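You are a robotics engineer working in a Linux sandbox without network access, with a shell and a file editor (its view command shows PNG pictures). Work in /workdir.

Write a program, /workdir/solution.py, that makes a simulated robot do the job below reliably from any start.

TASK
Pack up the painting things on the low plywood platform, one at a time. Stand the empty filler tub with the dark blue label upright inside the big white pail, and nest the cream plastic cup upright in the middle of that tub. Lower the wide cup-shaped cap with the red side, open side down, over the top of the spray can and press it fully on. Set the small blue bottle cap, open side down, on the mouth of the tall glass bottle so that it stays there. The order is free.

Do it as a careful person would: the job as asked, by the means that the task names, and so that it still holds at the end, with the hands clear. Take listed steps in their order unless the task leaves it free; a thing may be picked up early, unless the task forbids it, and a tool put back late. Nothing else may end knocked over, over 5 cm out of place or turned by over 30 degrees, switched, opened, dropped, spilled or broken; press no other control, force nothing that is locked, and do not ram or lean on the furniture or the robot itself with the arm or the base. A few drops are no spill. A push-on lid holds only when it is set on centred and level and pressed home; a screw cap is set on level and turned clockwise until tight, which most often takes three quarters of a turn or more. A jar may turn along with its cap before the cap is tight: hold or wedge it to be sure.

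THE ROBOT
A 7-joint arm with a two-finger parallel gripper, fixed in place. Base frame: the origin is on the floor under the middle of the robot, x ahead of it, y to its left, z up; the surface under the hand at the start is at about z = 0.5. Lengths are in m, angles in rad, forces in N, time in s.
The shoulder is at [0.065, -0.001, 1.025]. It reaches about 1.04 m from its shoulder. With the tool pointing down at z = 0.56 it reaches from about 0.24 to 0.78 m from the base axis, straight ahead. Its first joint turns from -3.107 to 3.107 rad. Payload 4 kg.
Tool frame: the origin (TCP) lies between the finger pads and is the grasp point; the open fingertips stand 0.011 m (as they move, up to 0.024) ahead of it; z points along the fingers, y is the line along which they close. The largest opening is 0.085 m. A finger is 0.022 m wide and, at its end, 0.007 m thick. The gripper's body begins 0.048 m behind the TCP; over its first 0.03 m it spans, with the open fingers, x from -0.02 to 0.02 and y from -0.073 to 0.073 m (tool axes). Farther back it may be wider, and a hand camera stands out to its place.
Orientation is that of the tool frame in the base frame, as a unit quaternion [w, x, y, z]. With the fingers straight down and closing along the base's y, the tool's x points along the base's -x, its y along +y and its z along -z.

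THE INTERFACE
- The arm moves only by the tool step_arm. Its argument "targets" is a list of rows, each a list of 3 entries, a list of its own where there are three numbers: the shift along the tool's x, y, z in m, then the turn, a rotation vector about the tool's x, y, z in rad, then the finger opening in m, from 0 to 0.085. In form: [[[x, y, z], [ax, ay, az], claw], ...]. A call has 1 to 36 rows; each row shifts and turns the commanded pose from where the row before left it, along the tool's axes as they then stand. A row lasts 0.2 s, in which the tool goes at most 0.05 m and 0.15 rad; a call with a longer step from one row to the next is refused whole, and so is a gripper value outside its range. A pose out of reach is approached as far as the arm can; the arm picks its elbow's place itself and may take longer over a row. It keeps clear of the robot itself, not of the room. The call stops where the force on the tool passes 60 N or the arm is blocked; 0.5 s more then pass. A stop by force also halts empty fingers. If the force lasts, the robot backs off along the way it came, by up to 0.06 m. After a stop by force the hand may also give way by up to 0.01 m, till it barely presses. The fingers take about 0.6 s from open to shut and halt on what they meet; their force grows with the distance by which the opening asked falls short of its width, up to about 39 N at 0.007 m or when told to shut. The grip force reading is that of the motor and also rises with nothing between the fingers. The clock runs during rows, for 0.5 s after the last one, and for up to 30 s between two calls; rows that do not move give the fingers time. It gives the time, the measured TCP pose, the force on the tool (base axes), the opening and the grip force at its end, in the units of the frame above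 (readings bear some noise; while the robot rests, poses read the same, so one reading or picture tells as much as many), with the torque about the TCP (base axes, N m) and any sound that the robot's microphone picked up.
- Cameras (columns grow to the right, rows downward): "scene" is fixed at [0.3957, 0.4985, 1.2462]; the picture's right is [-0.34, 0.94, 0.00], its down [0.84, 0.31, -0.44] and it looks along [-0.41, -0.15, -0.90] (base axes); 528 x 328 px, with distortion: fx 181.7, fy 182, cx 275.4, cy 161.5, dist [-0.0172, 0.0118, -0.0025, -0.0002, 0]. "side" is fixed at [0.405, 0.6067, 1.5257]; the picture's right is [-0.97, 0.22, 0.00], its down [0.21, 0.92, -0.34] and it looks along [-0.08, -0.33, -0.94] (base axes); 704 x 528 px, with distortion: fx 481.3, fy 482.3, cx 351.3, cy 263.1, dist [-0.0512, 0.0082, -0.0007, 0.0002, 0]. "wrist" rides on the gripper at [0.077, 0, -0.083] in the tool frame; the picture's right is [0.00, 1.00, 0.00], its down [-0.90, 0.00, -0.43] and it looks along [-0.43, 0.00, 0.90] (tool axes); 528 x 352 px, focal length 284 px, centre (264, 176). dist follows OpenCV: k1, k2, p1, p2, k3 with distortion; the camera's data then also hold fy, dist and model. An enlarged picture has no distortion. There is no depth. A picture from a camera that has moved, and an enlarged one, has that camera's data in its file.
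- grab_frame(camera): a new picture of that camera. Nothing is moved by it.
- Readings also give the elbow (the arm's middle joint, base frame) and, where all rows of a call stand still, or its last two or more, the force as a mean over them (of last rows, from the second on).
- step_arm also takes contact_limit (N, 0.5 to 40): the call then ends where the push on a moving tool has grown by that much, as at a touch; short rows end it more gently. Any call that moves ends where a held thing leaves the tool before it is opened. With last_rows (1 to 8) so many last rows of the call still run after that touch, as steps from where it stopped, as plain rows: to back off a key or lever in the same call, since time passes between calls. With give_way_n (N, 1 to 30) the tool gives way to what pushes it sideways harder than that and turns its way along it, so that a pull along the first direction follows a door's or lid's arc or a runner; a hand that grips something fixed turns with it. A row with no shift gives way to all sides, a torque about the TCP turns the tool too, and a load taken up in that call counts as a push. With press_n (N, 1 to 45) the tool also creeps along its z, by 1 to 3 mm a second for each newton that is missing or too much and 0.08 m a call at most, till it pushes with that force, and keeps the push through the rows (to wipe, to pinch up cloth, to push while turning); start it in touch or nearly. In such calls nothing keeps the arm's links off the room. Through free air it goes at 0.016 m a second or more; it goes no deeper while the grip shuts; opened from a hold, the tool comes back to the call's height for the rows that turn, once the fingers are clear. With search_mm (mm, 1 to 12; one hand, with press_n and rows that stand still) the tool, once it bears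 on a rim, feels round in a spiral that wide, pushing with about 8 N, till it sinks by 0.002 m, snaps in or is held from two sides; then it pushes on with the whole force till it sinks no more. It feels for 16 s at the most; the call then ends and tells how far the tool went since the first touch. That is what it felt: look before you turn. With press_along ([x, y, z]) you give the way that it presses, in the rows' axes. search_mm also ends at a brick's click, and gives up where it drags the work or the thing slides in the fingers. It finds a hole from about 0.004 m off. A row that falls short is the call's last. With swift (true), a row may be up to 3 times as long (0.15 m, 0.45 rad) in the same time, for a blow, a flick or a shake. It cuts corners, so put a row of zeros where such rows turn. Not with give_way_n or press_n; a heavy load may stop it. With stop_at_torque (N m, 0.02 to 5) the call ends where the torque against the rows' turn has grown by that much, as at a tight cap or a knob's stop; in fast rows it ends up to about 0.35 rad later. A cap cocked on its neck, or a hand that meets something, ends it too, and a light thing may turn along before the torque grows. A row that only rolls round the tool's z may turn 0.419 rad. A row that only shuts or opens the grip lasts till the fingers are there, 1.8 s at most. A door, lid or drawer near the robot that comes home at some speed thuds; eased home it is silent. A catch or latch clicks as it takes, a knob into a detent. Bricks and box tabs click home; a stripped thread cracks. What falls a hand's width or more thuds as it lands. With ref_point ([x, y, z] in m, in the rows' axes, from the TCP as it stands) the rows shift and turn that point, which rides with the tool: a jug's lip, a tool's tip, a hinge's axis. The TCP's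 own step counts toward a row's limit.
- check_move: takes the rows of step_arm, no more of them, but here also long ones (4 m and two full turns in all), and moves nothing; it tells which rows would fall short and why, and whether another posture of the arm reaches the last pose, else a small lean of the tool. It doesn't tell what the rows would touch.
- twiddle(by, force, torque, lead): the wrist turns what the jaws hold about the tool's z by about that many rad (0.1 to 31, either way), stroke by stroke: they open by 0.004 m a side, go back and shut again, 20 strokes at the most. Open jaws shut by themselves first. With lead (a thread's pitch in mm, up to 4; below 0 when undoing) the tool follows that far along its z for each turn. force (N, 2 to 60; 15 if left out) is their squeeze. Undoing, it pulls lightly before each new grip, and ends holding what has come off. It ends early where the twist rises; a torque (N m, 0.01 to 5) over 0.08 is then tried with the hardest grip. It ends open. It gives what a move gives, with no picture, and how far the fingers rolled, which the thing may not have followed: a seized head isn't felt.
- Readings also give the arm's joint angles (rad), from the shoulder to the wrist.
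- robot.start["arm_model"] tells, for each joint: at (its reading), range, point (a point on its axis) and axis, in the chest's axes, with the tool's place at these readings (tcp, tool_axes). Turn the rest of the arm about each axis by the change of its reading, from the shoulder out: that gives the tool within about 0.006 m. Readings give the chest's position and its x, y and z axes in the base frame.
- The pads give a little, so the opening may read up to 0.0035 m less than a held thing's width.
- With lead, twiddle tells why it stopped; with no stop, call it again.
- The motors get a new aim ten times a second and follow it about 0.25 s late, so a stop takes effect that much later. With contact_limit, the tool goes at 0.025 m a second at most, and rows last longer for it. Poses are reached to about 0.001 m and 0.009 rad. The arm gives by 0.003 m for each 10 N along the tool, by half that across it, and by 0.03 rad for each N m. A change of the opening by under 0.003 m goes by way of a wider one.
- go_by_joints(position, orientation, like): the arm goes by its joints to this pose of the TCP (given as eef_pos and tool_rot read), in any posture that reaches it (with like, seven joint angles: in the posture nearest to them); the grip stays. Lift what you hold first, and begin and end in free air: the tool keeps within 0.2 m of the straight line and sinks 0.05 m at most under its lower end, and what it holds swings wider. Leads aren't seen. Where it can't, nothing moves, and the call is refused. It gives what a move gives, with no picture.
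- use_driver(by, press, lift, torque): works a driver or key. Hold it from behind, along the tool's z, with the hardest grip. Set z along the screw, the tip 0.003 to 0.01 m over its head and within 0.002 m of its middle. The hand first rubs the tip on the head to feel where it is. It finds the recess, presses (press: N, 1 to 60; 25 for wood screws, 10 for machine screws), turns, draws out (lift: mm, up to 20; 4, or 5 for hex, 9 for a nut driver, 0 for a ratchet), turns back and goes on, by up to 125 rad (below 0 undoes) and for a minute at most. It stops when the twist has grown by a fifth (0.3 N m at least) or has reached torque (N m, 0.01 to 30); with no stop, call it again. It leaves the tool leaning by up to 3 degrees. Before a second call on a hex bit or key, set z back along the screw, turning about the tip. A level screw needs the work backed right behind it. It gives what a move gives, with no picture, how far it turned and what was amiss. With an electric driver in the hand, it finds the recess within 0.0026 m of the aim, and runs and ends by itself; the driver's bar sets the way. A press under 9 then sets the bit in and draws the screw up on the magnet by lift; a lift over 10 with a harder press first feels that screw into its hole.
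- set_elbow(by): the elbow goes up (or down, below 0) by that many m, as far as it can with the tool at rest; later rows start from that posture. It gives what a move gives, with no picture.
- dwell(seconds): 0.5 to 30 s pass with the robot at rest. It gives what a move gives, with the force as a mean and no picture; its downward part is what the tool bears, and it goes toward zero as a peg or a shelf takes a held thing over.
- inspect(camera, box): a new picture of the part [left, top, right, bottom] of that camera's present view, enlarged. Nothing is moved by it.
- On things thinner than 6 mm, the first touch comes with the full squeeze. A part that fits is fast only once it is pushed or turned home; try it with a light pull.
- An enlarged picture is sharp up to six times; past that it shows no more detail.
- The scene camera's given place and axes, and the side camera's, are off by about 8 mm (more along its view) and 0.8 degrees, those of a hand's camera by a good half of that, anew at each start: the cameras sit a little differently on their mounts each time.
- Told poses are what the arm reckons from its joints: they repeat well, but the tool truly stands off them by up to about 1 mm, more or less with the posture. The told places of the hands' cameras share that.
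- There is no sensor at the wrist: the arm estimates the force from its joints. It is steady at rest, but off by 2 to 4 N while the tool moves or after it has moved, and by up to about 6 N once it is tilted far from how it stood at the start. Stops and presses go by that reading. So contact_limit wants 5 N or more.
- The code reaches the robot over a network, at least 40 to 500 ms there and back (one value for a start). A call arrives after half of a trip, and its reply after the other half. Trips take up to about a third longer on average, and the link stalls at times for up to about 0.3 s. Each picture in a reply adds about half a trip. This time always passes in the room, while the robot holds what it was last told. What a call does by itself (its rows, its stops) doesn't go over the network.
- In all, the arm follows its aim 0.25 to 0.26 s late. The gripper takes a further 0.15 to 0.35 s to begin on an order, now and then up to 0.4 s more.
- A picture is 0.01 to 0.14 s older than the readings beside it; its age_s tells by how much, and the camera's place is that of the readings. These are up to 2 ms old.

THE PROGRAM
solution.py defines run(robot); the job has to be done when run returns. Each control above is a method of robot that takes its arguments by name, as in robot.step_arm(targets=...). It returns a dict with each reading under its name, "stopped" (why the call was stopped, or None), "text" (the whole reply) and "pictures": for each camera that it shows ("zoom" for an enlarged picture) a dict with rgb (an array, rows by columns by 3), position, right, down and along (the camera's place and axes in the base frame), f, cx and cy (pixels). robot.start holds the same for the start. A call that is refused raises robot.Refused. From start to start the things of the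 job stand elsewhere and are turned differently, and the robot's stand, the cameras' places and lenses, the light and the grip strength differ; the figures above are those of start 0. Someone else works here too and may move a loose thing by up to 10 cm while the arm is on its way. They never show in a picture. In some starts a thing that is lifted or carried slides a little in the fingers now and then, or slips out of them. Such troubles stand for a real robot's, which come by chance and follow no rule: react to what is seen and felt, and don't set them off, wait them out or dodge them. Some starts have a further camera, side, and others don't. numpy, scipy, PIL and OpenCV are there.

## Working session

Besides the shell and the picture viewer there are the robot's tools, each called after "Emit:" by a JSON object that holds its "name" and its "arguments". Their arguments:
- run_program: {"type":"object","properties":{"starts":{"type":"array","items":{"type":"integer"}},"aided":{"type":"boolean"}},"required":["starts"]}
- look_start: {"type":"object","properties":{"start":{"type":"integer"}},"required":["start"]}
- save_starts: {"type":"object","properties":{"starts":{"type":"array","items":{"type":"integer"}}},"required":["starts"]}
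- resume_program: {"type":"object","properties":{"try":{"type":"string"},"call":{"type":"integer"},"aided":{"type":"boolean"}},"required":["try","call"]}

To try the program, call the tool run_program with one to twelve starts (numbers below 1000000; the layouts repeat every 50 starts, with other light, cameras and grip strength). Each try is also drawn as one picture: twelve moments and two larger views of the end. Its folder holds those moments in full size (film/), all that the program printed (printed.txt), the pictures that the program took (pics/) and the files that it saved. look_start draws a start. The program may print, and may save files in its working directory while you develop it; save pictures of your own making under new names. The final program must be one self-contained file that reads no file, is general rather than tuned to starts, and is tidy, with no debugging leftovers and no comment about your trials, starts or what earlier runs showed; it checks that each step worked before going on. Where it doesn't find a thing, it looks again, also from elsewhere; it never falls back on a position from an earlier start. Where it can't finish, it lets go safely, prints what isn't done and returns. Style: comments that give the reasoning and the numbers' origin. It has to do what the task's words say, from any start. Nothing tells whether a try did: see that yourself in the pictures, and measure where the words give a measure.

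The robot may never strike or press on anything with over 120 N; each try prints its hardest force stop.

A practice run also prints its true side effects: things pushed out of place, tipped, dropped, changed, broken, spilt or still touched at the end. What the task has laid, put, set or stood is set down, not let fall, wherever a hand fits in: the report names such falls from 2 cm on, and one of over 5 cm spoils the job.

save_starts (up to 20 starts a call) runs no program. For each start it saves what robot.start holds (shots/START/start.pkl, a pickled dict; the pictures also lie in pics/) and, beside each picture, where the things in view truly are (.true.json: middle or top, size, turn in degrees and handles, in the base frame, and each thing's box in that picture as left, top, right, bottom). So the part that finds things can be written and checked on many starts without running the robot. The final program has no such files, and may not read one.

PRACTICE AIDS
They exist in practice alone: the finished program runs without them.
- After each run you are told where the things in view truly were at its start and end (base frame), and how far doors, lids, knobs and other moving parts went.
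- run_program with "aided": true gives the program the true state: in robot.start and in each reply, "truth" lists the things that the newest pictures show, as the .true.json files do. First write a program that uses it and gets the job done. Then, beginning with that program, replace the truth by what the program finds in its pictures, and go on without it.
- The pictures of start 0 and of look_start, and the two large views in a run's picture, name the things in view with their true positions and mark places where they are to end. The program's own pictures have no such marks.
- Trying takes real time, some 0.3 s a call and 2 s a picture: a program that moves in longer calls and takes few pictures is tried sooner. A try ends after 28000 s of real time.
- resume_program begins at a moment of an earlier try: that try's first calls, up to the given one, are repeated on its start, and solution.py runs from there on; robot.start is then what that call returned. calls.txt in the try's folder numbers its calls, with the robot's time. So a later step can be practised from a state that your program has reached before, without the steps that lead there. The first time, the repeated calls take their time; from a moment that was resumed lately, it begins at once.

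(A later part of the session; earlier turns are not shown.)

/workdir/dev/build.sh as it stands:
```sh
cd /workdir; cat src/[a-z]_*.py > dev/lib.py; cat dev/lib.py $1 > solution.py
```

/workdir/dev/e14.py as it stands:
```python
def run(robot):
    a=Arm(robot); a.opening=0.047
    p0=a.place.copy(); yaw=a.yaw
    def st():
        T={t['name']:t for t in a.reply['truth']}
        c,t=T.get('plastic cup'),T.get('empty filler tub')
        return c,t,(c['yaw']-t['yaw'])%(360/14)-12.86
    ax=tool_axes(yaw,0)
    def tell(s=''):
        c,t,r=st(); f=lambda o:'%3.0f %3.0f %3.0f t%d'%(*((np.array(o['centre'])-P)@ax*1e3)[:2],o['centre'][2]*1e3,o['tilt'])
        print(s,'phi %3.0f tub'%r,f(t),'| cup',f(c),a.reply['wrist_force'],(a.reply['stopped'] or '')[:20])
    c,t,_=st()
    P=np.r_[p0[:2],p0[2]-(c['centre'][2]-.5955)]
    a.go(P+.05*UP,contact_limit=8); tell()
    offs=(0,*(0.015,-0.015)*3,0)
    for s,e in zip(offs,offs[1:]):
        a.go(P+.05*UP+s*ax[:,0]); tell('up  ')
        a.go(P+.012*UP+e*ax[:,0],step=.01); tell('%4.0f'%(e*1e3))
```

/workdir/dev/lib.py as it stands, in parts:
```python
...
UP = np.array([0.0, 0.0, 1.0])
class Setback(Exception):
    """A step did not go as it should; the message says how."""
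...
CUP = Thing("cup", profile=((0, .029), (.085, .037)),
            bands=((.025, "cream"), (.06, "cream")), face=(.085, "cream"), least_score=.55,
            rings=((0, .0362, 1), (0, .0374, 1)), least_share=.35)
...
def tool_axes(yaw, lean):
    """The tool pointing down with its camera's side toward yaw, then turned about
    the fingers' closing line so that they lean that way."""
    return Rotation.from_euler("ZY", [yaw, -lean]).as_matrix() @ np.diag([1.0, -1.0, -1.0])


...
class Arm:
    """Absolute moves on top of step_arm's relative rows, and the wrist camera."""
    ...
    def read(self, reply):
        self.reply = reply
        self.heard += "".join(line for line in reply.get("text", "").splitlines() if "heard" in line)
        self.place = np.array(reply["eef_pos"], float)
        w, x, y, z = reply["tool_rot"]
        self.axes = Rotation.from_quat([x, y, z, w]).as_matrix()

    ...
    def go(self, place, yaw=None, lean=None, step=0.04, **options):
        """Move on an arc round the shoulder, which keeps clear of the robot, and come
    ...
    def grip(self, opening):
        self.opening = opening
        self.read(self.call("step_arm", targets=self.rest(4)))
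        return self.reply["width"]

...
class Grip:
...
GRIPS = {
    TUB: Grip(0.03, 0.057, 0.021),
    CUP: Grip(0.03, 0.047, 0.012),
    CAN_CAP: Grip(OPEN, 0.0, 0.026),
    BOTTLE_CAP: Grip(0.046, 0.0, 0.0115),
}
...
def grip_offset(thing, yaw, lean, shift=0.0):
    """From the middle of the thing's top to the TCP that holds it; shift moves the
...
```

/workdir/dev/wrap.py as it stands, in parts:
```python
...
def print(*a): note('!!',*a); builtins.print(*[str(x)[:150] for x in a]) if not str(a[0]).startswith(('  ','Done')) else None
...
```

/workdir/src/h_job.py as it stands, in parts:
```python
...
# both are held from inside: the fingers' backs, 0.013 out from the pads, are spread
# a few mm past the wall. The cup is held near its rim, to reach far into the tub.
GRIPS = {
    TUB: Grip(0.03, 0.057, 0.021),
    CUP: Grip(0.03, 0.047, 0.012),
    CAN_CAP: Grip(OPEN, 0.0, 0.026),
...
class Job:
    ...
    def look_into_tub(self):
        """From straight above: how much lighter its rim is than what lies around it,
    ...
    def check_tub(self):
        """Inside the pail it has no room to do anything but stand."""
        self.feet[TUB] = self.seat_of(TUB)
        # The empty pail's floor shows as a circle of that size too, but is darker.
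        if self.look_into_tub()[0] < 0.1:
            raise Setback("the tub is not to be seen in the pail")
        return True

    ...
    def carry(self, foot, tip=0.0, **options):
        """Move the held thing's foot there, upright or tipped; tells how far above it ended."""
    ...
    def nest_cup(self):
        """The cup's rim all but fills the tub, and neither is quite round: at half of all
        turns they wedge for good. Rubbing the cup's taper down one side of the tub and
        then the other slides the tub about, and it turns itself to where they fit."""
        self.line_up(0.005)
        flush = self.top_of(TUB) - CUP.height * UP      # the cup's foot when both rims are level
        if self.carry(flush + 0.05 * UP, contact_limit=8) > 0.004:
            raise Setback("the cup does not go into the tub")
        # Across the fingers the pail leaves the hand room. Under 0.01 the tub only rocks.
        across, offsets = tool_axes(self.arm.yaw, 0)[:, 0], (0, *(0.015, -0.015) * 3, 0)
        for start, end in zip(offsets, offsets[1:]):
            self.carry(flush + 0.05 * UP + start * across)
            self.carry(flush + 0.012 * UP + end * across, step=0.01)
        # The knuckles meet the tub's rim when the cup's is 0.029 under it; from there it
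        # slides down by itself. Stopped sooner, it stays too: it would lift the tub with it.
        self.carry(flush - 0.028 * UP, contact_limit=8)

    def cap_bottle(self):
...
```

```bash
cd /workdir; python3 - <<'E'
s=open('dev/e14.py').read()
s=s[:s.index("    offs=")]+'''    for k in range(16):
        a.go(P+.05*UP); a.go(P+.012*UP,step=.01)
        if k%4==3: tell('free')
    offs=(0,*(0.015,-0.015)*8,0)
    for s,e in zip(offs,offs[1:]):
        a.go(P+.022*UP+s*ax[:,0],step=.005); tell('  up')
        a.go(P+.05*UP+s*ax[:,0])
        if st()[0]['centre'][2]<.6: tell('out'); break
        a.go(P+.012*UP+e*ax[:,0],step=.01)
'''
open('dev/e14.py','w').write(s)
E
sh dev/build.sh dev/e14.py; sed -n 1,200p dev/e5.py | head -50
```

```text
def run(robot):
    a=Arm(robot)
    sc=np.array([.434,.471]);can=np.array([.58,.329]);bc=np.array([.561,.188]);bo=np.array([.408,.275])
    side=robot.start['pictures']['side']; scene=robot.start['pictures']['scene']
    def far(name,P,h=30):
        c=proj(scene,P)[0]; a.shot(name,'scene',[c[0]-h*1.5,c[1]-h,c[0]+h*1.5,c[1]+h])
    R=down(0.8)
    a.move([.5,.1,.85],R); a.move([*sc,.85],R); a.move([*sc,.6],R); a.move([*sc,.543],R,step=.02); a.grip(0.0); tell(a,['can cap'])
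    a.shot('sc_grip')
    a.move([*sc,.74],R); a.shot('sc_lift'); a.move([*can,.74],R); a.move([*can,.74],R); tell(a,['can']); a.shot('sc_over')
    d=a.move([*can,.65],R,contact_limit=5); print(d['text']); tell(a,['can']); a.shot('sc_touch'); far('x',[*can,.66])
    for f in (10,20,30,40):
        d=a.take(robot.step_arm(targets=[[[0,0,0],[0,0,0],0.0]]*8,press_n=f)); print(f,d['text']); tell(a,['can'])
    a.shot('sc_press')
    a.grip(.085); a.move([*can,.80],R); tell(a,['can']); a.shot('sc_done'); far('x',[*can,.66])
    R=down(0.4)
    a.move([*bc,.80],R,claw=.05); a.move([*bc,.56],R); a.move([*bc,.5265],R,step=.01); a.shot('bc_pre'); a.grip(0.0); tell(a,['screw'])
    a.move([*bc,.80],R); a.shot('bc_lift'); a.move([*bo,.80],R); a.move([*bo,.80],R); tell(a,['screw','bottle']); a.shot('bc_over')
    d=a.move([*bo,.755],R,step=.004,contact_limit=5); print(d['text']); tell(a,['screw','bottle']); a.shot('bc_touch'); far('x',[*bo,.76])
    a.grip(.05); a.move([*bo,.83],R); tell(a,['screw','bottle']); a.shot('bc_done'); far('x',[*bo,.76])
    a.save()
```

Emit:
{"name": "resume_program", "arguments": {"try": "036_start2", "call": 85, "aided": true}}

```text
start 2: the program ran to its end; ended at 270 s after 57 calls; force stops 0; side effects: none; picture: runs/038_start2/film.png
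truly, at the start (base frame, m): screw cap middle [0.555, 0.265, 0.507], turned -45.0 degrees; glass bottle middle [0.605, 0.341, 0.627], turned -134.0 degrees; spray paint can middle [0.625, 0.232, 0.586], turned -140.0 degrees; empty filler tub middle [0.448, 0.23, 0.567], turned 54.0 degrees; white pot top [0.359, 0.375, 0.504], turned -28.0 degrees; plastic cup middle [0.652, 0.071, 0.542], turned -102.0 degrees; white pail middle [0.359, 0.375, 0.6], turned -28.0 degrees
truly, at the end (base frame, m): screw cap middle [0.555, 0.265, 0.507], turned -45.0 degrees; glass bottle middle [0.605, 0.341, 0.627], turned -134.0 degrees; spray paint can middle [0.625, 0.232, 0.586], turned -140.0 degrees; empty filler tub middle [0.368, 0.383, 0.571], turned 99.0 degrees; white pot top [0.359, 0.375, 0.504], turned -28.0 degrees; plastic cup middle [0.369, 0.386, 0.552], turned -55.0 degrees; white pail middle [0.359, 0.375, 0.6], turned -28.0 degrees; spray can cap middle [0.428, 0.548, 0.525], turned -45.0 degrees
 phi   2 tub  -1   2 571 t0 | cup  -0   2 646 t2 [0.2, -0.6, 0.7] 
free phi   2 tub  -1   2 571 t0 | cup  -1   3 608 t2 [-0.3, -1.1, -0.6] 
free phi   2 tub  -1   2 571 t0 | cup   0   3 608 t2 [-0.9, -0.4, 0.7] 
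free phi   2 tub  -1   2 571 t0 | cup  -1   3 608 t2 [0.4, -1.1, -0.3] 
free phi   2 tub  -1   2 571 t0 | cup  -0   2 608 t2 [-0.3, -1.5, 0.0] 
  up phi   2 tub  -1   2 571 t0 | cup   0   3 618 t2 [0.2, -1.6, 0.6] 
  up phi   3 tub  13   2 571 t0 | cup  15   3 617 t2 [0.4, -1.1, -0.7] 
  up phi   9 tub -14   3 571 t0 | cup -16   3 618 t2 [1.5, -0.9, -1.7] 
  up phi  12 tub  13   2 571 t0 | cup  15   4 618 t2 [0.7, -0.4, -1.7] 
  up phi  12 tub -10   3 573 t2 | cup -15   4 618 t2 [-0.7, -0.6, -0.3] 
  up phi -13 tub  13   2 571 t0 | cup  15   4 617 t2 [-0.6, -0.3, -1.8] 
  up phi  12 tub -14   2 571 t0 | cup -17   4 618 t3 [-1.1, 0.9, -1.7] 
  up phi -13 tub  13   2 571 t0 | cup  16   1 552 t3 [-0.3, -0.3, -1.7] 
out phi -13 tub  13   2 571 t0 | cup  16   1 552 t3 [0.4, -1.3, -0.7]
```

```bash
cd /workdir; cat > dev/e15.py <<'E'
def run(robot):
    a=Arm(robot); K={}
    def st():
        K.update({t['name']:t for t in a.reply.get('truth') or []})
        return K.get('plastic cup'),K.get('empty filler tub')
    home=np.array([.652,.071,.585]); tub=np.array([.359,.374,.6385]); Y0,Y1=.118,.9
    a.go(np.r_[home[:2],.85],Y0,0.)
    for bite,hold in COMBOS:
        GRIPS[CUP]=Grip(.03,hold,bite); off=grip_offset(CUP,Y0,0)
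        a.grip(.03); a.go(home+off+.04*UP); home[:2]=st()[0]['centre'][:2]; a.go(home+off+.02*UP); a.go(home+off,step=.005); a.grip(hold)
        def slide():
            c=st()[0]; return '%.0f/%d'%((c['centre'][2]+.0425+off[2]-a.place[2])*1e3,c['tilt'])
        o=slide(); a.go(a.place+.03*UP,step=.01); o+=' '+slide()
        a.go(np.r_[home[:2],.88]); a.go(np.r_[tub[:2],.88],Y1); P=tub+off; ax=tool_axes(Y1,0)[:,0]
        a.go(P+.1*UP); a.go(P+.05*UP); o+=' '+slide()+' |'; at=0
        for k in range(16):
            to=.015*(-1)**k
            a.go(P+.05*UP+at*ax); a.go(P+.012*UP+to*ax,step=.01); at=to
            s=slide()
            if k%2: o+=' '+s
            if int(s.split('/')[1])>=5: break
        a.go(P+.05*UP+at*ax); a.go(P+.012*UP,step=.01); a.go(np.r_[tub[:2],.88])
        print(bite,hold,o,'end',slide(),a.reply['width'])
        if st()[0]['centre'][2]<.7: break
        a.go(np.r_[home[:2],.88],Y0); a.go(home+off+.02*UP); a.go(home+off,contact_limit=6); a.grip(.03); a.go(home+off+.04*UP)
COMBOS=((.021,.047),(.021,.052),(.016,.052),(.016,.047),(.016,.058),(.012,.053))
E
sh dev/build.sh dev/e15.py
```

```text
(no output)
```

Emit:
{"name": "resume_program", "arguments": {"try": "036_start2", "call": 66, "aided": true}}

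```text
start 2: the program ran to its end; ended at 718 s after 302 calls; force stops 0; side effects: none; picture: runs/039_start2/film.png
truly, at the start (base frame, m): screw cap middle [0.555, 0.265, 0.507], turned -45.0 degrees; glass bottle middle [0.605, 0.341, 0.627], turned -134.0 degrees; spray paint can middle [0.625, 0.232, 0.586], turned -140.0 degrees; empty filler tub middle [0.448, 0.23, 0.567], turned 54.0 degrees; white pot top [0.359, 0.375, 0.504], turned -28.0 degrees; plastic cup middle [0.652, 0.071, 0.542], turned -102.0 degrees; white pail middle [0.359, 0.375, 0.6], turned -28.0 degrees
truly, at the end (base frame, m): screw cap middle [0.555, 0.265, 0.507], turned -45.0 degrees; glass bottle middle [0.605, 0.341, 0.627], turned -134.0 degrees; spray paint can middle [0.625, 0.232, 0.586], turned -140.0 degrees; empty filler tub middle [0.357, 0.371, 0.571], turned 102.0 degrees; white pot top [0.359, 0.374, 0.504], turned -28.0 degrees; plastic cup middle [0.652, 0.07, 0.542], turned -96.0 degrees; white pail middle [0.359, 0.374, 0.6], turned -28.0 degrees
0.021 0.047 0/1 1/1 -0/1 | 0/1 0/1 0/1 -0/1 0/1 -0/0 0/0 1/0 end -0/0 0.0473
0.021 0.052 2/0 2/0 2/0 | 2/0 2/0 1/0 1/0 2/0 1/1 1/1 1/1 end 1/1 0.052
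0.016 0.052 1/0 1/0 1/1 | 1/1 1/1 0/1 1/1 0/1 1/0 1/0 1/0 end -0/0 0.0528
0.016 0.047 0/0 1/0 0/0 | 0/0 0/0 -1/0 -0/0 0/0 0/0 -0/0 -0/0 end -0/0 0.0468
0.016 0.058 3/1 2/1 3/1 | 3/1 3/1 3/1 2/1 2/2 2/2 2/1 1/2 end 1/1 0.0593
0.012 0.053 1/0 1/0 1/0 | 1/0 1/0 1/0 1/0 1/2 1/0 1/0 0/2 end 0/2 0.0541
```

```bash
cd /workdir; python3 - <<'E'
f='src/h_job.py'
s=open(f).read()
def sub(a,b):
    global s
    assert s.count(a)==1,(a[:60],s.count(a)); s=s.replace(a,b)
sub("CUP: Grip(0.03, 0.047, 0.012),","CUP: Grip(0.03, 0.048, 0.017),")
sub("""# a few mm past the wall. The cup is held near its rim, to reach far into the tub.""",
"""# a few mm past the wall. The cup is held only just behind their tapered tips, so as
# to reach far into the tub.""")
sub("self.carry(flush + 0.05 * UP, contact_limit=8)","self.carry(flush + 0.053 * UP, contact_limit=8)")
sub("self.carry(flush + 0.05 * UP + start * across)","self.carry(flush + 0.053 * UP + start * across)")
sub("self.carry(flush + 0.012 * UP + end * across, step=0.01)","self.carry(flush + 0.015 * UP + end * across, step=0.01)")
sub('''        # The knuckles meet the tub's rim when the cup's is 0.029 under it; from there it
        # slides down by itself. Stopped sooner, it stays too: it would lift the tub with it.
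        self.carry(flush - 0.028 * UP, contact_limit=8)
''','''        # The knuckles meet the tub's rim when the cup's is 0.025 under it; the last 0.02 it
        # slides by itself. Once inside it stays even if stuck, or it would lift the tub.
        if self.carry(flush - 0.025 * UP, contact_limit=8) > 0.028:
            raise Setback("the cup does not go down into the tub")
''')
sub("self.look_into_tub()[0] < 0.1:","self.look_into_tub()[0] < 0.3:")
sub('''        # The empty pail's floor shows as a circle of that size too, but is darker.
''','''        # The empty pail's floor shows as a circle of that size too, but is darker than the
        # wall round it. The tub's rim is three times as light (a log of 1.1) as its ground.
''')
open(f,'w').write(s)
E
sh dev/build.sh dev/wrap.py; python3 -c "import solution"
```

```text
(no output)
```

Emit:
{"name": "run_program", "arguments": {"starts": [2,7,12,27,21,0,10,13,15,16,17,18], "aided": true}}

```text
start 2: the program ran to its end; ended at 437 s after 228 calls; force stops 0; side effects: none; picture: runs/040_start2/film.png
truly, at the start (base frame, m): screw cap middle [0.555, 0.265, 0.507], turned -45.0 degrees; glass bottle middle [0.605, 0.341, 0.627], turned -134.0 degrees; spray paint can middle [0.625, 0.232, 0.586], turned -140.0 degrees; empty filler tub middle [0.448, 0.23, 0.567], turned 54.0 degrees; white pot top [0.359, 0.375, 0.504], turned -28.0 degrees; plastic cup middle [0.652, 0.071, 0.542], turned -102.0 degrees; white pail middle [0.359, 0.375, 0.6], turned -28.0 degrees
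truly, at the end (base frame, m): screw cap middle [0.605, 0.341, 0.751], turned -30.0 degrees; glass bottle middle [0.605, 0.341, 0.627], turned -134.0 degrees; spray paint can middle [0.625, 0.232, 0.586], turned -140.0 degrees; empty filler tub middle [0.359, 0.374, 0.571], turned 102.0 degrees; white pot top [0.36, 0.375, 0.504], turned -28.0 degrees; plastic cup middle [0.357, 0.375, 0.552], turned -52.0 degrees; spray can cap middle [0.625, 0.232, 0.669], turned -56.0 degrees; white pail middle [0.36, 0.375, 0.6], turned -28.0 degrees
Setback with the cup: the cup is not where it was.

start 7: the program ran to its end; ended at 545 s after 238 calls; force stops 0; side effects: none; picture: runs/040_start7/film.png
truly, at the start (base frame, m): screw cap middle [0.508, 0.383, 0.507], turned -45.0 degrees; glass bottle middle [0.477, 0.473, 0.627], turned -110.0 degrees; spray paint can middle [0.358, 0.383, 0.586], turned 108.0 degrees; empty filler tub middle [0.601, 0.208, 0.567], turned 17.0 degrees; white pot top [0.198, 0.573, 0.504], turned 18.0 degrees; plastic cup middle [0.767, 0.215, 0.542], turned 99.0 degrees
truly, at the end (base frame, m): screw cap middle [0.477, 0.473, 0.751], turned 33.0 degrees; glass bottle middle [0.477, 0.473, 0.627], turned -110.0 degrees; spray paint can middle [0.358, 0.383, 0.586], turned 108.0 degrees; empty filler tub middle [0.197, 0.575, 0.571], turned 81.0 degrees; white pot top [0.198, 0.573, 0.504], turned 18.0 degrees; plastic cup middle [0.198, 0.577, 0.551], turned 158.0 degrees; spray can cap middle [0.358, 0.383, 0.669], turned -56.0 degrees; white pail middle [0.198, 0.573, 0.6], turned 18.0 degrees

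start 12: the program ran to its end; ended at 590 s after 287 calls; force stops 0; side effects: none; picture: runs/040_start12/film.png
truly, at the start (base frame, m): screw cap middle [0.694, 0.198, 0.507], turned -45.0 degrees; glass bottle middle [0.655, 0.344, 0.627], turned 46.0 degrees; spray paint can middle [0.623, 0.165, 0.586], turned 111.0 degrees; empty filler tub middle [0.812, 0.091, 0.567], turned 91.0 degrees; white pot top [0.435, 0.3, 0.504], turned 39.0 degrees; plastic cup middle [0.773, 0.222, 0.542], turned 128.0 degrees; white pail middle [0.435, 0.3, 0.6], turned 39.0 degrees
truly, at the end (base frame, m): screw cap middle [0.655, 0.344, 0.751], turned 94.0 degrees; glass bottle middle [0.655, 0.344, 0.627], turned 46.0 degrees; spray paint can middle [0.623, 0.165, 0.586], turned 111.0 degrees; empty filler tub middle [0.435, 0.3, 0.571], turned 123.0 degrees; plastic cup middle [0.435, 0.299, 0.552], turned 149.0 degrees; spray can cap middle [0.623, 0.165, 0.669], turned -65.0 degrees; white pail middle [0.435, 0.3, 0.6], turned 39.0 degrees
Setback with the tub: the tub is not where it was.

start 27: the program ran to its end; ended at 389 s after 208 calls; force stops 0; side effects: none; picture: runs/040_start27/film.png
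truly, at the start (base frame, m): screw cap middle [0.508, 0.313, 0.507], turned -45.0 degrees; glass bottle middle [0.539, 0.456, 0.627], turned -148.0 degrees; spray paint can middle [0.464, 0.376, 0.586], turned -89.0 degrees; empty filler tub middle [0.414, 0.208, 0.567], turned -25.0 degrees; white pot top [0.221, 0.511, 0.504], turned -81.0 degrees; plastic cup middle [0.633, 0.142, 0.542], turned 80.0 degrees
truly, at the end (base frame, m): screw cap middle [0.539, 0.456, 0.751], turned -175.0 degrees; glass bottle middle [0.539, 0.456, 0.627], turned -148.0 degrees; spray paint can middle [0.464, 0.377, 0.586], turned -89.0 degrees; empty filler tub middle [0.223, 0.515, 0.571], turned 11.0 degrees; white pot top [0.221, 0.511, 0.504], turned -81.0 degrees; plastic cup middle [0.223, 0.514, 0.552], turned 140.0 degrees; spray can cap middle [0.464, 0.377, 0.669], turned -97.0 degrees; white pail middle [0.221, 0.511, 0.6], turned -81.0 degrees

start 21: the program ran to its end; ended at 679 s after 344 calls; force stops 0; side effects: none; picture: runs/040_start21/film.png
truly, at the start (base frame, m): screw cap middle [0.537, 0.198, 0.507], turned -45.0 degrees; glass bottle middle [0.454, 0.289, 0.627], turned 87.0 degrees; spray paint can middle [0.475, 0.141, 0.586], turned 128.0 degrees; empty filler tub middle [0.648, 0.178, 0.567], turned 50.0 degrees; white pot top [0.297, 0.386, 0.504], turned 161.0 degrees; plastic cup middle [0.785, 0.222, 0.542], turned -94.0 degrees; white pail middle [0.297, 0.386, 0.6], turned 161.0 degrees
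truly, at the end (base frame, m): screw cap middle [0.454, 0.288, 0.751], turned 82.0 degrees; glass bottle middle [0.454, 0.289, 0.627], turned 87.0 degrees; spray paint can middle [0.475, 0.141, 0.586], turned 128.0 degrees; empty filler tub middle [0.296, 0.386, 0.571], turned 80.0 degrees; plastic cup middle [0.297, 0.387, 0.552], turned -48.0 degrees; white pail middle [0.297, 0.386, 0.6], turned 161.0 degrees; spray can cap middle [0.41, 0.481, 0.525], turned -45.0 degrees
Setback with the cup: the cup is not where it was.
Setback with the spray can's cap: the spray can's cap is not where it was.
Setback with the spray can's cap: the spray can's cap is not where it was.
Setback with the spray can's cap: the spray can's cap is not where it was.
Setback with the spray can's cap: the spray can's cap is not where it was.
Setback with the spray can's cap: the spray can's cap is not where it was.
Setback with the spray can's cap: the spray can's cap is not where it was.
Setback with the spray can's cap: the spray can's cap is not where it was.
Setback with the spray can's cap: the spray can's cap is not where it was.
NOT done: spray can's cap to spray can.

start 0: the program ran to its end; ended at 392 s after 206 calls; force stops 0; side effects: none; picture: runs/040_start0/film.png
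truly, at the start (base frame, m): screw cap middle [0.442, 0.378, 0.507], turned -45.0 degrees; glass bottle middle [0.44, 0.477, 0.627], turned 36.0 degrees; spray paint can middle [0.332, 0.279, 0.586], turned -49.0 degrees; empty filler tub middle [0.537, 0.206, 0.567], turned 70.0 degrees; white pot top [0.206, 0.503, 0.504], turned -90.0 degrees; plastic cup middle [0.605, 0.385, 0.542], turned 94.0 degrees; white pail middle [0.206, 0.503, 0.6], turned -90.0 degrees
truly, at the end (base frame, m): screw cap middle [0.44, 0.477, 0.751], turned 53.0 degrees; glass bottle middle [0.44, 0.477, 0.627], turned 36.0 degrees; spray paint can middle [0.332, 0.28, 0.586], turned -49.0 degrees; empty filler tub middle [0.208, 0.51, 0.571], turned 133.0 degrees; white pot top [0.206, 0.503, 0.504], turned -90.0 degrees; plastic cup middle [0.206, 0.508, 0.552], turned 132.0 degrees; spray can cap middle [0.332, 0.28, 0.669], turned -68.0 degrees; white pail middle [0.206, 0.503, 0.6], turned -90.0 degrees

start 10: the program ran to its end; ended at 432 s after 231 calls; force stops 0; side effects: none; picture: runs/040_start10/film.png
truly, at the start (base frame, m): screw cap middle [0.655, 0.236, 0.507], turned -45.0 degrees; glass bottle middle [0.555, 0.195, 0.627], turned -113.0 degrees; spray paint can middle [0.666, 0.109, 0.586], turned -23.0 degrees; empty filler tub middle [0.86, 0.198, 0.567], turned -29.0 degrees; white pot top [0.455, 0.305, 0.504], turned -157.0 degrees; plastic cup middle [0.745, 0.004, 0.542], turned 48.0 degrees; white pail middle [0.455, 0.305, 0.6], turned -157.0 degrees
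truly, at the end (base frame, m): screw cap middle [0.555, 0.195, 0.751], turned -91.0 degrees; glass bottle middle [0.555, 0.195, 0.627], turned -113.0 degrees; spray paint can middle [0.666, 0.109, 0.586], turned -23.0 degrees; empty filler tub middle [0.453, 0.306, 0.571], turned -16.0 degrees; white pot top [0.455, 0.305, 0.504], turned -157.0 degrees; plastic cup middle [0.453, 0.308, 0.552], turned 87.0 degrees; spray can cap middle [0.666, 0.109, 0.669], turned -83.0 degrees; white pail middle [0.455, 0.305, 0.6], turned -157.0 degrees

start 13: the program ran to its end; ended at 429 s after 229 calls; force stops 0; side effects: none; picture: runs/040_start13/film.png
truly, at the start (base frame, m): screw cap middle [0.629, 0.289, 0.507], turned -45.0 degrees; glass bottle middle [0.597, 0.371, 0.627], turned -86.0 degrees; spray paint can middle [0.438, 0.336, 0.586], turned 96.0 degrees; empty filler tub middle [0.525, 0.245, 0.567], turned 26.0 degrees; white pot top [0.244, 0.506, 0.504], turned 57.0 degrees; plastic cup middle [0.727, 0.234, 0.542], turned -120.0 degrees
truly, at the end (base frame, m): screw cap middle [0.597, 0.371, 0.751], turned 20.0 degrees; glass bottle middle [0.597, 0.371, 0.627], turned -86.0 degrees; spray paint can middle [0.437, 0.336, 0.586], turned 96.0 degrees; empty filler tub middle [0.246, 0.508, 0.571], turned 60.0 degrees; white pot top [0.244, 0.506, 0.504], turned 57.0 degrees; plastic cup middle [0.246, 0.509, 0.551], turned -68.0 degrees; spray can cap middle [0.437, 0.336, 0.669], turned -60.0 degrees; white pail middle [0.244, 0.506, 0.6], turned 57.0 degrees

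start 15: the program ran to its end; ended at 418 s after 220 calls; force stops 0; side effects: none; picture: runs/040_start15/film.png
truly, at the start (base frame, m): screw cap middle [0.508, 0.313, 0.507], turned -45.0 degrees; glass bottle middle [0.457, 0.443, 0.627], turned -81.0 degrees; spray paint can middle [0.412, 0.228, 0.586], turned 127.0 degrees; empty filler tub middle [0.66, 0.286, 0.567], turned -27.0 degrees; white pot top [0.25, 0.424, 0.504], turned -46.0 degrees; plastic cup middle [0.595, 0.112, 0.542], turned -176.0 degrees
truly, at the end (base frame, m): screw cap middle [0.457, 0.443, 0.751], turned -31.0 degrees; glass bottle middle [0.457, 0.443, 0.627], turned -81.0 degrees; spray paint can middle [0.411, 0.228, 0.586], turned 127.0 degrees; empty filler tub middle [0.25, 0.424, 0.571], turned 2.0 degrees; white pot top [0.25, 0.424, 0.504], turned -46.0 degrees; plastic cup middle [0.25, 0.425, 0.552], turned -127.0 degrees; spray can cap middle [0.411, 0.228, 0.669], turned -73.0 degrees; white pail middle [0.25, 0.424, 0.6], turned -46.0 degrees
Setback with the cup: the cup is not where it was.

start 16: the program ran to its end; ended at 571 s after 266 calls; force stops 0; side effects: none; picture: runs/040_start16/film.png
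truly, at the start (base frame, m): screw cap middle [0.753, 0.067, 0.507], turned -45.0 degrees; glass bottle middle [0.576, 0.233, 0.627], turned 116.0 degrees; spray paint can middle [0.589, 0.091, 0.586], turned 133.0 degrees; empty filler tub middle [0.665, -0.032, 0.567], turned -154.0 degrees; white pot top [0.368, 0.308, 0.504], turned -158.0 degrees; plastic cup middle [0.844, -0.06, 0.542], turned -5.0 degrees
truly, at the end (base frame, m): screw cap middle [0.576, 0.233, 0.751], turned -26.0 degrees; glass bottle middle [0.576, 0.233, 0.627], turned 116.0 degrees; spray paint can middle [0.589, 0.092, 0.586], turned 133.0 degrees; empty filler tub middle [0.371, 0.309, 0.571], turned -106.0 degrees; white pot top [0.368, 0.308, 0.504], turned -158.0 degrees; plastic cup middle [0.371, 0.311, 0.551], turned 48.0 degrees; spray can cap middle [0.589, 0.092, 0.669], turned -67.0 degrees; white pail middle [0.368, 0.308, 0.6], turned -158.0 degrees
Setback with the cup: the cup is not where it was.

start 17: the program ran to its end; ended at 525 s after 249 calls; force stops 0; side effects: none; picture: runs/040_start17/film.png
truly, at the start (base frame, m): screw cap middle [0.565, 0.255, 0.507], turned -45.0 degrees; glass bottle middle [0.369, 0.296, 0.627], turned 16.0 degrees; spray paint can middle [0.487, 0.185, 0.586], turned 80.0 degrees; empty filler tub middle [0.746, -0.04, 0.567], turned 108.0 degrees; white pot top [0.264, 0.503, 0.504], turned 16.0 degrees; plastic cup middle [0.631, 0.302, 0.542], turned -121.0 degrees
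truly, at the end (base frame, m): screw cap middle [0.369, 0.296, 0.751], turned -90.0 degrees; glass bottle middle [0.369, 0.296, 0.627], turned 16.0 degrees; spray paint can middle [0.487, 0.185, 0.586], turned 80.0 degrees; empty filler tub middle [0.264, 0.503, 0.571], turned 175.0 degrees; white pot top [0.264, 0.504, 0.504], turned 16.0 degrees; plastic cup middle [0.265, 0.503, 0.552], turned -82.0 degrees; spray can cap middle [0.487, 0.185, 0.669], turned -79.0 degrees
Setback with the tub: the tub is not where it was.

start 18: the program ran to its end; ended at 533 s after 258 calls; force stops 0; side effects: none; picture: runs/040_start18/film.png
truly, at the start (base frame, m): screw cap middle [0.722, 0.169, 0.507], turned -45.0 degrees; glass bottle middle [0.618, 0.146, 0.627], turned 46.0 degrees; spray paint can middle [0.666, 0.068, 0.586], turned -61.0 degrees; empty filler tub middle [0.81, 0.008, 0.567], turned -152.0 degrees; white pot top [0.45, 0.262, 0.504], turned 136.0 degrees; plastic cup middle [0.78, 0.269, 0.542], turned -112.0 degrees
truly, at the end (base frame, m): screw cap middle [0.618, 0.146, 0.751], turned -91.0 degrees; glass bottle middle [0.618, 0.146, 0.627], turned 46.0 degrees; spray paint can middle [0.667, 0.068, 0.586], turned -62.0 degrees; empty filler tub middle [0.449, 0.261, 0.571], turned -123.0 degrees; white pot top [0.449, 0.262, 0.504], turned 136.0 degrees; plastic cup middle [0.45, 0.26, 0.552], turned -97.0 degrees; spray can cap middle [0.667, 0.068, 0.669], turned -101.0 degrees; white pail middle [0.449, 0.262, 0.6], turned 136.0 degrees
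```

```bash
cd /workdir; for s in 2 12 21 15 16 17; do echo == $s; grep -B2 "^!! Setback" runs/040_start$s/trace.txt | grep -v "^!!\|^--" | head -6 | cut -c1-150; done; grep "spray can's cap d" runs/040_start21/trace.txt | cut -c1-120 | head -4; grep -h "spray can's cap d" runs/040_*/trace.txt runs/036_*/trace.txt| awk '{for(i=1;i<=NF;i++) if($i=="sh") printf "%s ",$(i+1)}'
```

```text
== 2
  MOVED plastic cup [0.652, 0.071, 0.542] [0.701, 0.002, 0.542] 0 call 71
  #9 cup d[-5.  -1.7  0. ] tilt 0.0 sh 0.03 true err [-54.9  67.7   0.8] tilt 0 w 0.0304 0.0
== 12
  MOVED empty filler tub [0.729, 0.052, 0.567] [0.802, 0.058, 0.567] 0 call 56
  #6 tub d[-6.1  1.7  0. ] tilt 0.0 sh 0.10 true err [-80.5  -6.1  -0.1] tilt 0 w 0.03 0.1
== 21
  MOVED plastic cup [0.785, 0.222, 0.542] [0.744, 0.167, 0.542] 0 call 73
  #10 cup d[-7.1  6.9  0. ] tilt 0.0 sh 0.08 true err [33.9 63.4  0.7] tilt 0 w 0.0296 0.0
  #39 spray can's cap d[0.  0.4 0. ] tilt 0.0 sh 0.94 true err [0.5 1.2 0.2] tilt 0 w 0.0852 0.1
  #40 spray can's cap d[-0.9  0.2  0. ] tilt 0.0 sh 0.49 true err [-0.5  1.4  0.2] tilt 0 w 0.0852 0.1
  #41 spray can's cap d[-0.1  0.5  0. ] tilt 0.0 sh 0.96 true err [0.3 1.4 0.2] tilt 0 w 0.0852 0.2
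  #42 spray can's cap d[-0.4 -1.6  0. ] tilt 0.0 sh 0.42 true err [-0.  -0.2  0.2] tilt 0 w 0.0852 0.0
== 15
  MOVED plastic cup [0.595, 0.112, 0.542] [0.511, 0.135, 0.542] 0 call 71
  #9 cup d[ 5.8 -1.2  0. ] tilt 0.0 sh 0.12 true err [ 90.4 -23.6   0.8] tilt 0 w 0.0304 0.0
== 16
  MOVED plastic cup [0.725, -0.066, 0.542] [0.783, -0.096, 0.542] 0 call 92
  #14 cup d[-4.3  7.3  0. ] tilt 0.0 sh 0.08 true err [-62.7  38.2   1.9] tilt 0 w 0.0296 0.1
== 17
  MOVED empty filler tub [0.72, -0.04, 0.567] [0.688, 0.01, 0.567] 0 call 56
  #6 tub d[0.9 7.  0. ] tilt 0.0 sh 0.11 true err [ 33.7 -42.4   1.7] tilt 0 w 0.0299 0.0
  #39 spray can's cap d[0.  0.4 0. ] tilt 0.0 sh 0.94 true err [0.5 1.2 0.2] tilt 0 w 0.0852 0.1
  #40 spray can's cap d[-0.9  0.2  0. ] tilt 0.0 sh 0.49 true err [-0.5  1.4  0.2] tilt 0 w 0.0852 0.1
  #41 spray can's cap d[-0.1  0.5  0. ] tilt 0.0 sh 0.96 true err [0.3 1.4 0.2] tilt 0 w 0.0852 0.2
  #42 spray can's cap d[-0.4 -1.6  0. ] tilt 0.0 sh 0.42 true err [-0.  -0.2  0.2] tilt 0 w 0.0852 0.0
1.00 0.71 1.00 0.99 1.00 0.76 1.00 1.00 1.00 0.54 1.00 0.68 1.00 0.91 1.00 0.88 1.00 1.00 0.94 0.49 0.96 0.42 0.99 0.49 0.96 0.43 0.94 0.48 1.00 0.44 0.99 0.46 0.94 0.43 0.99 0.87 1.00 0.94 1.00 1.00 1.00 0.99 1.00 1.00 1.00 0.98 1.00 1.00 1.00 0.64 
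```

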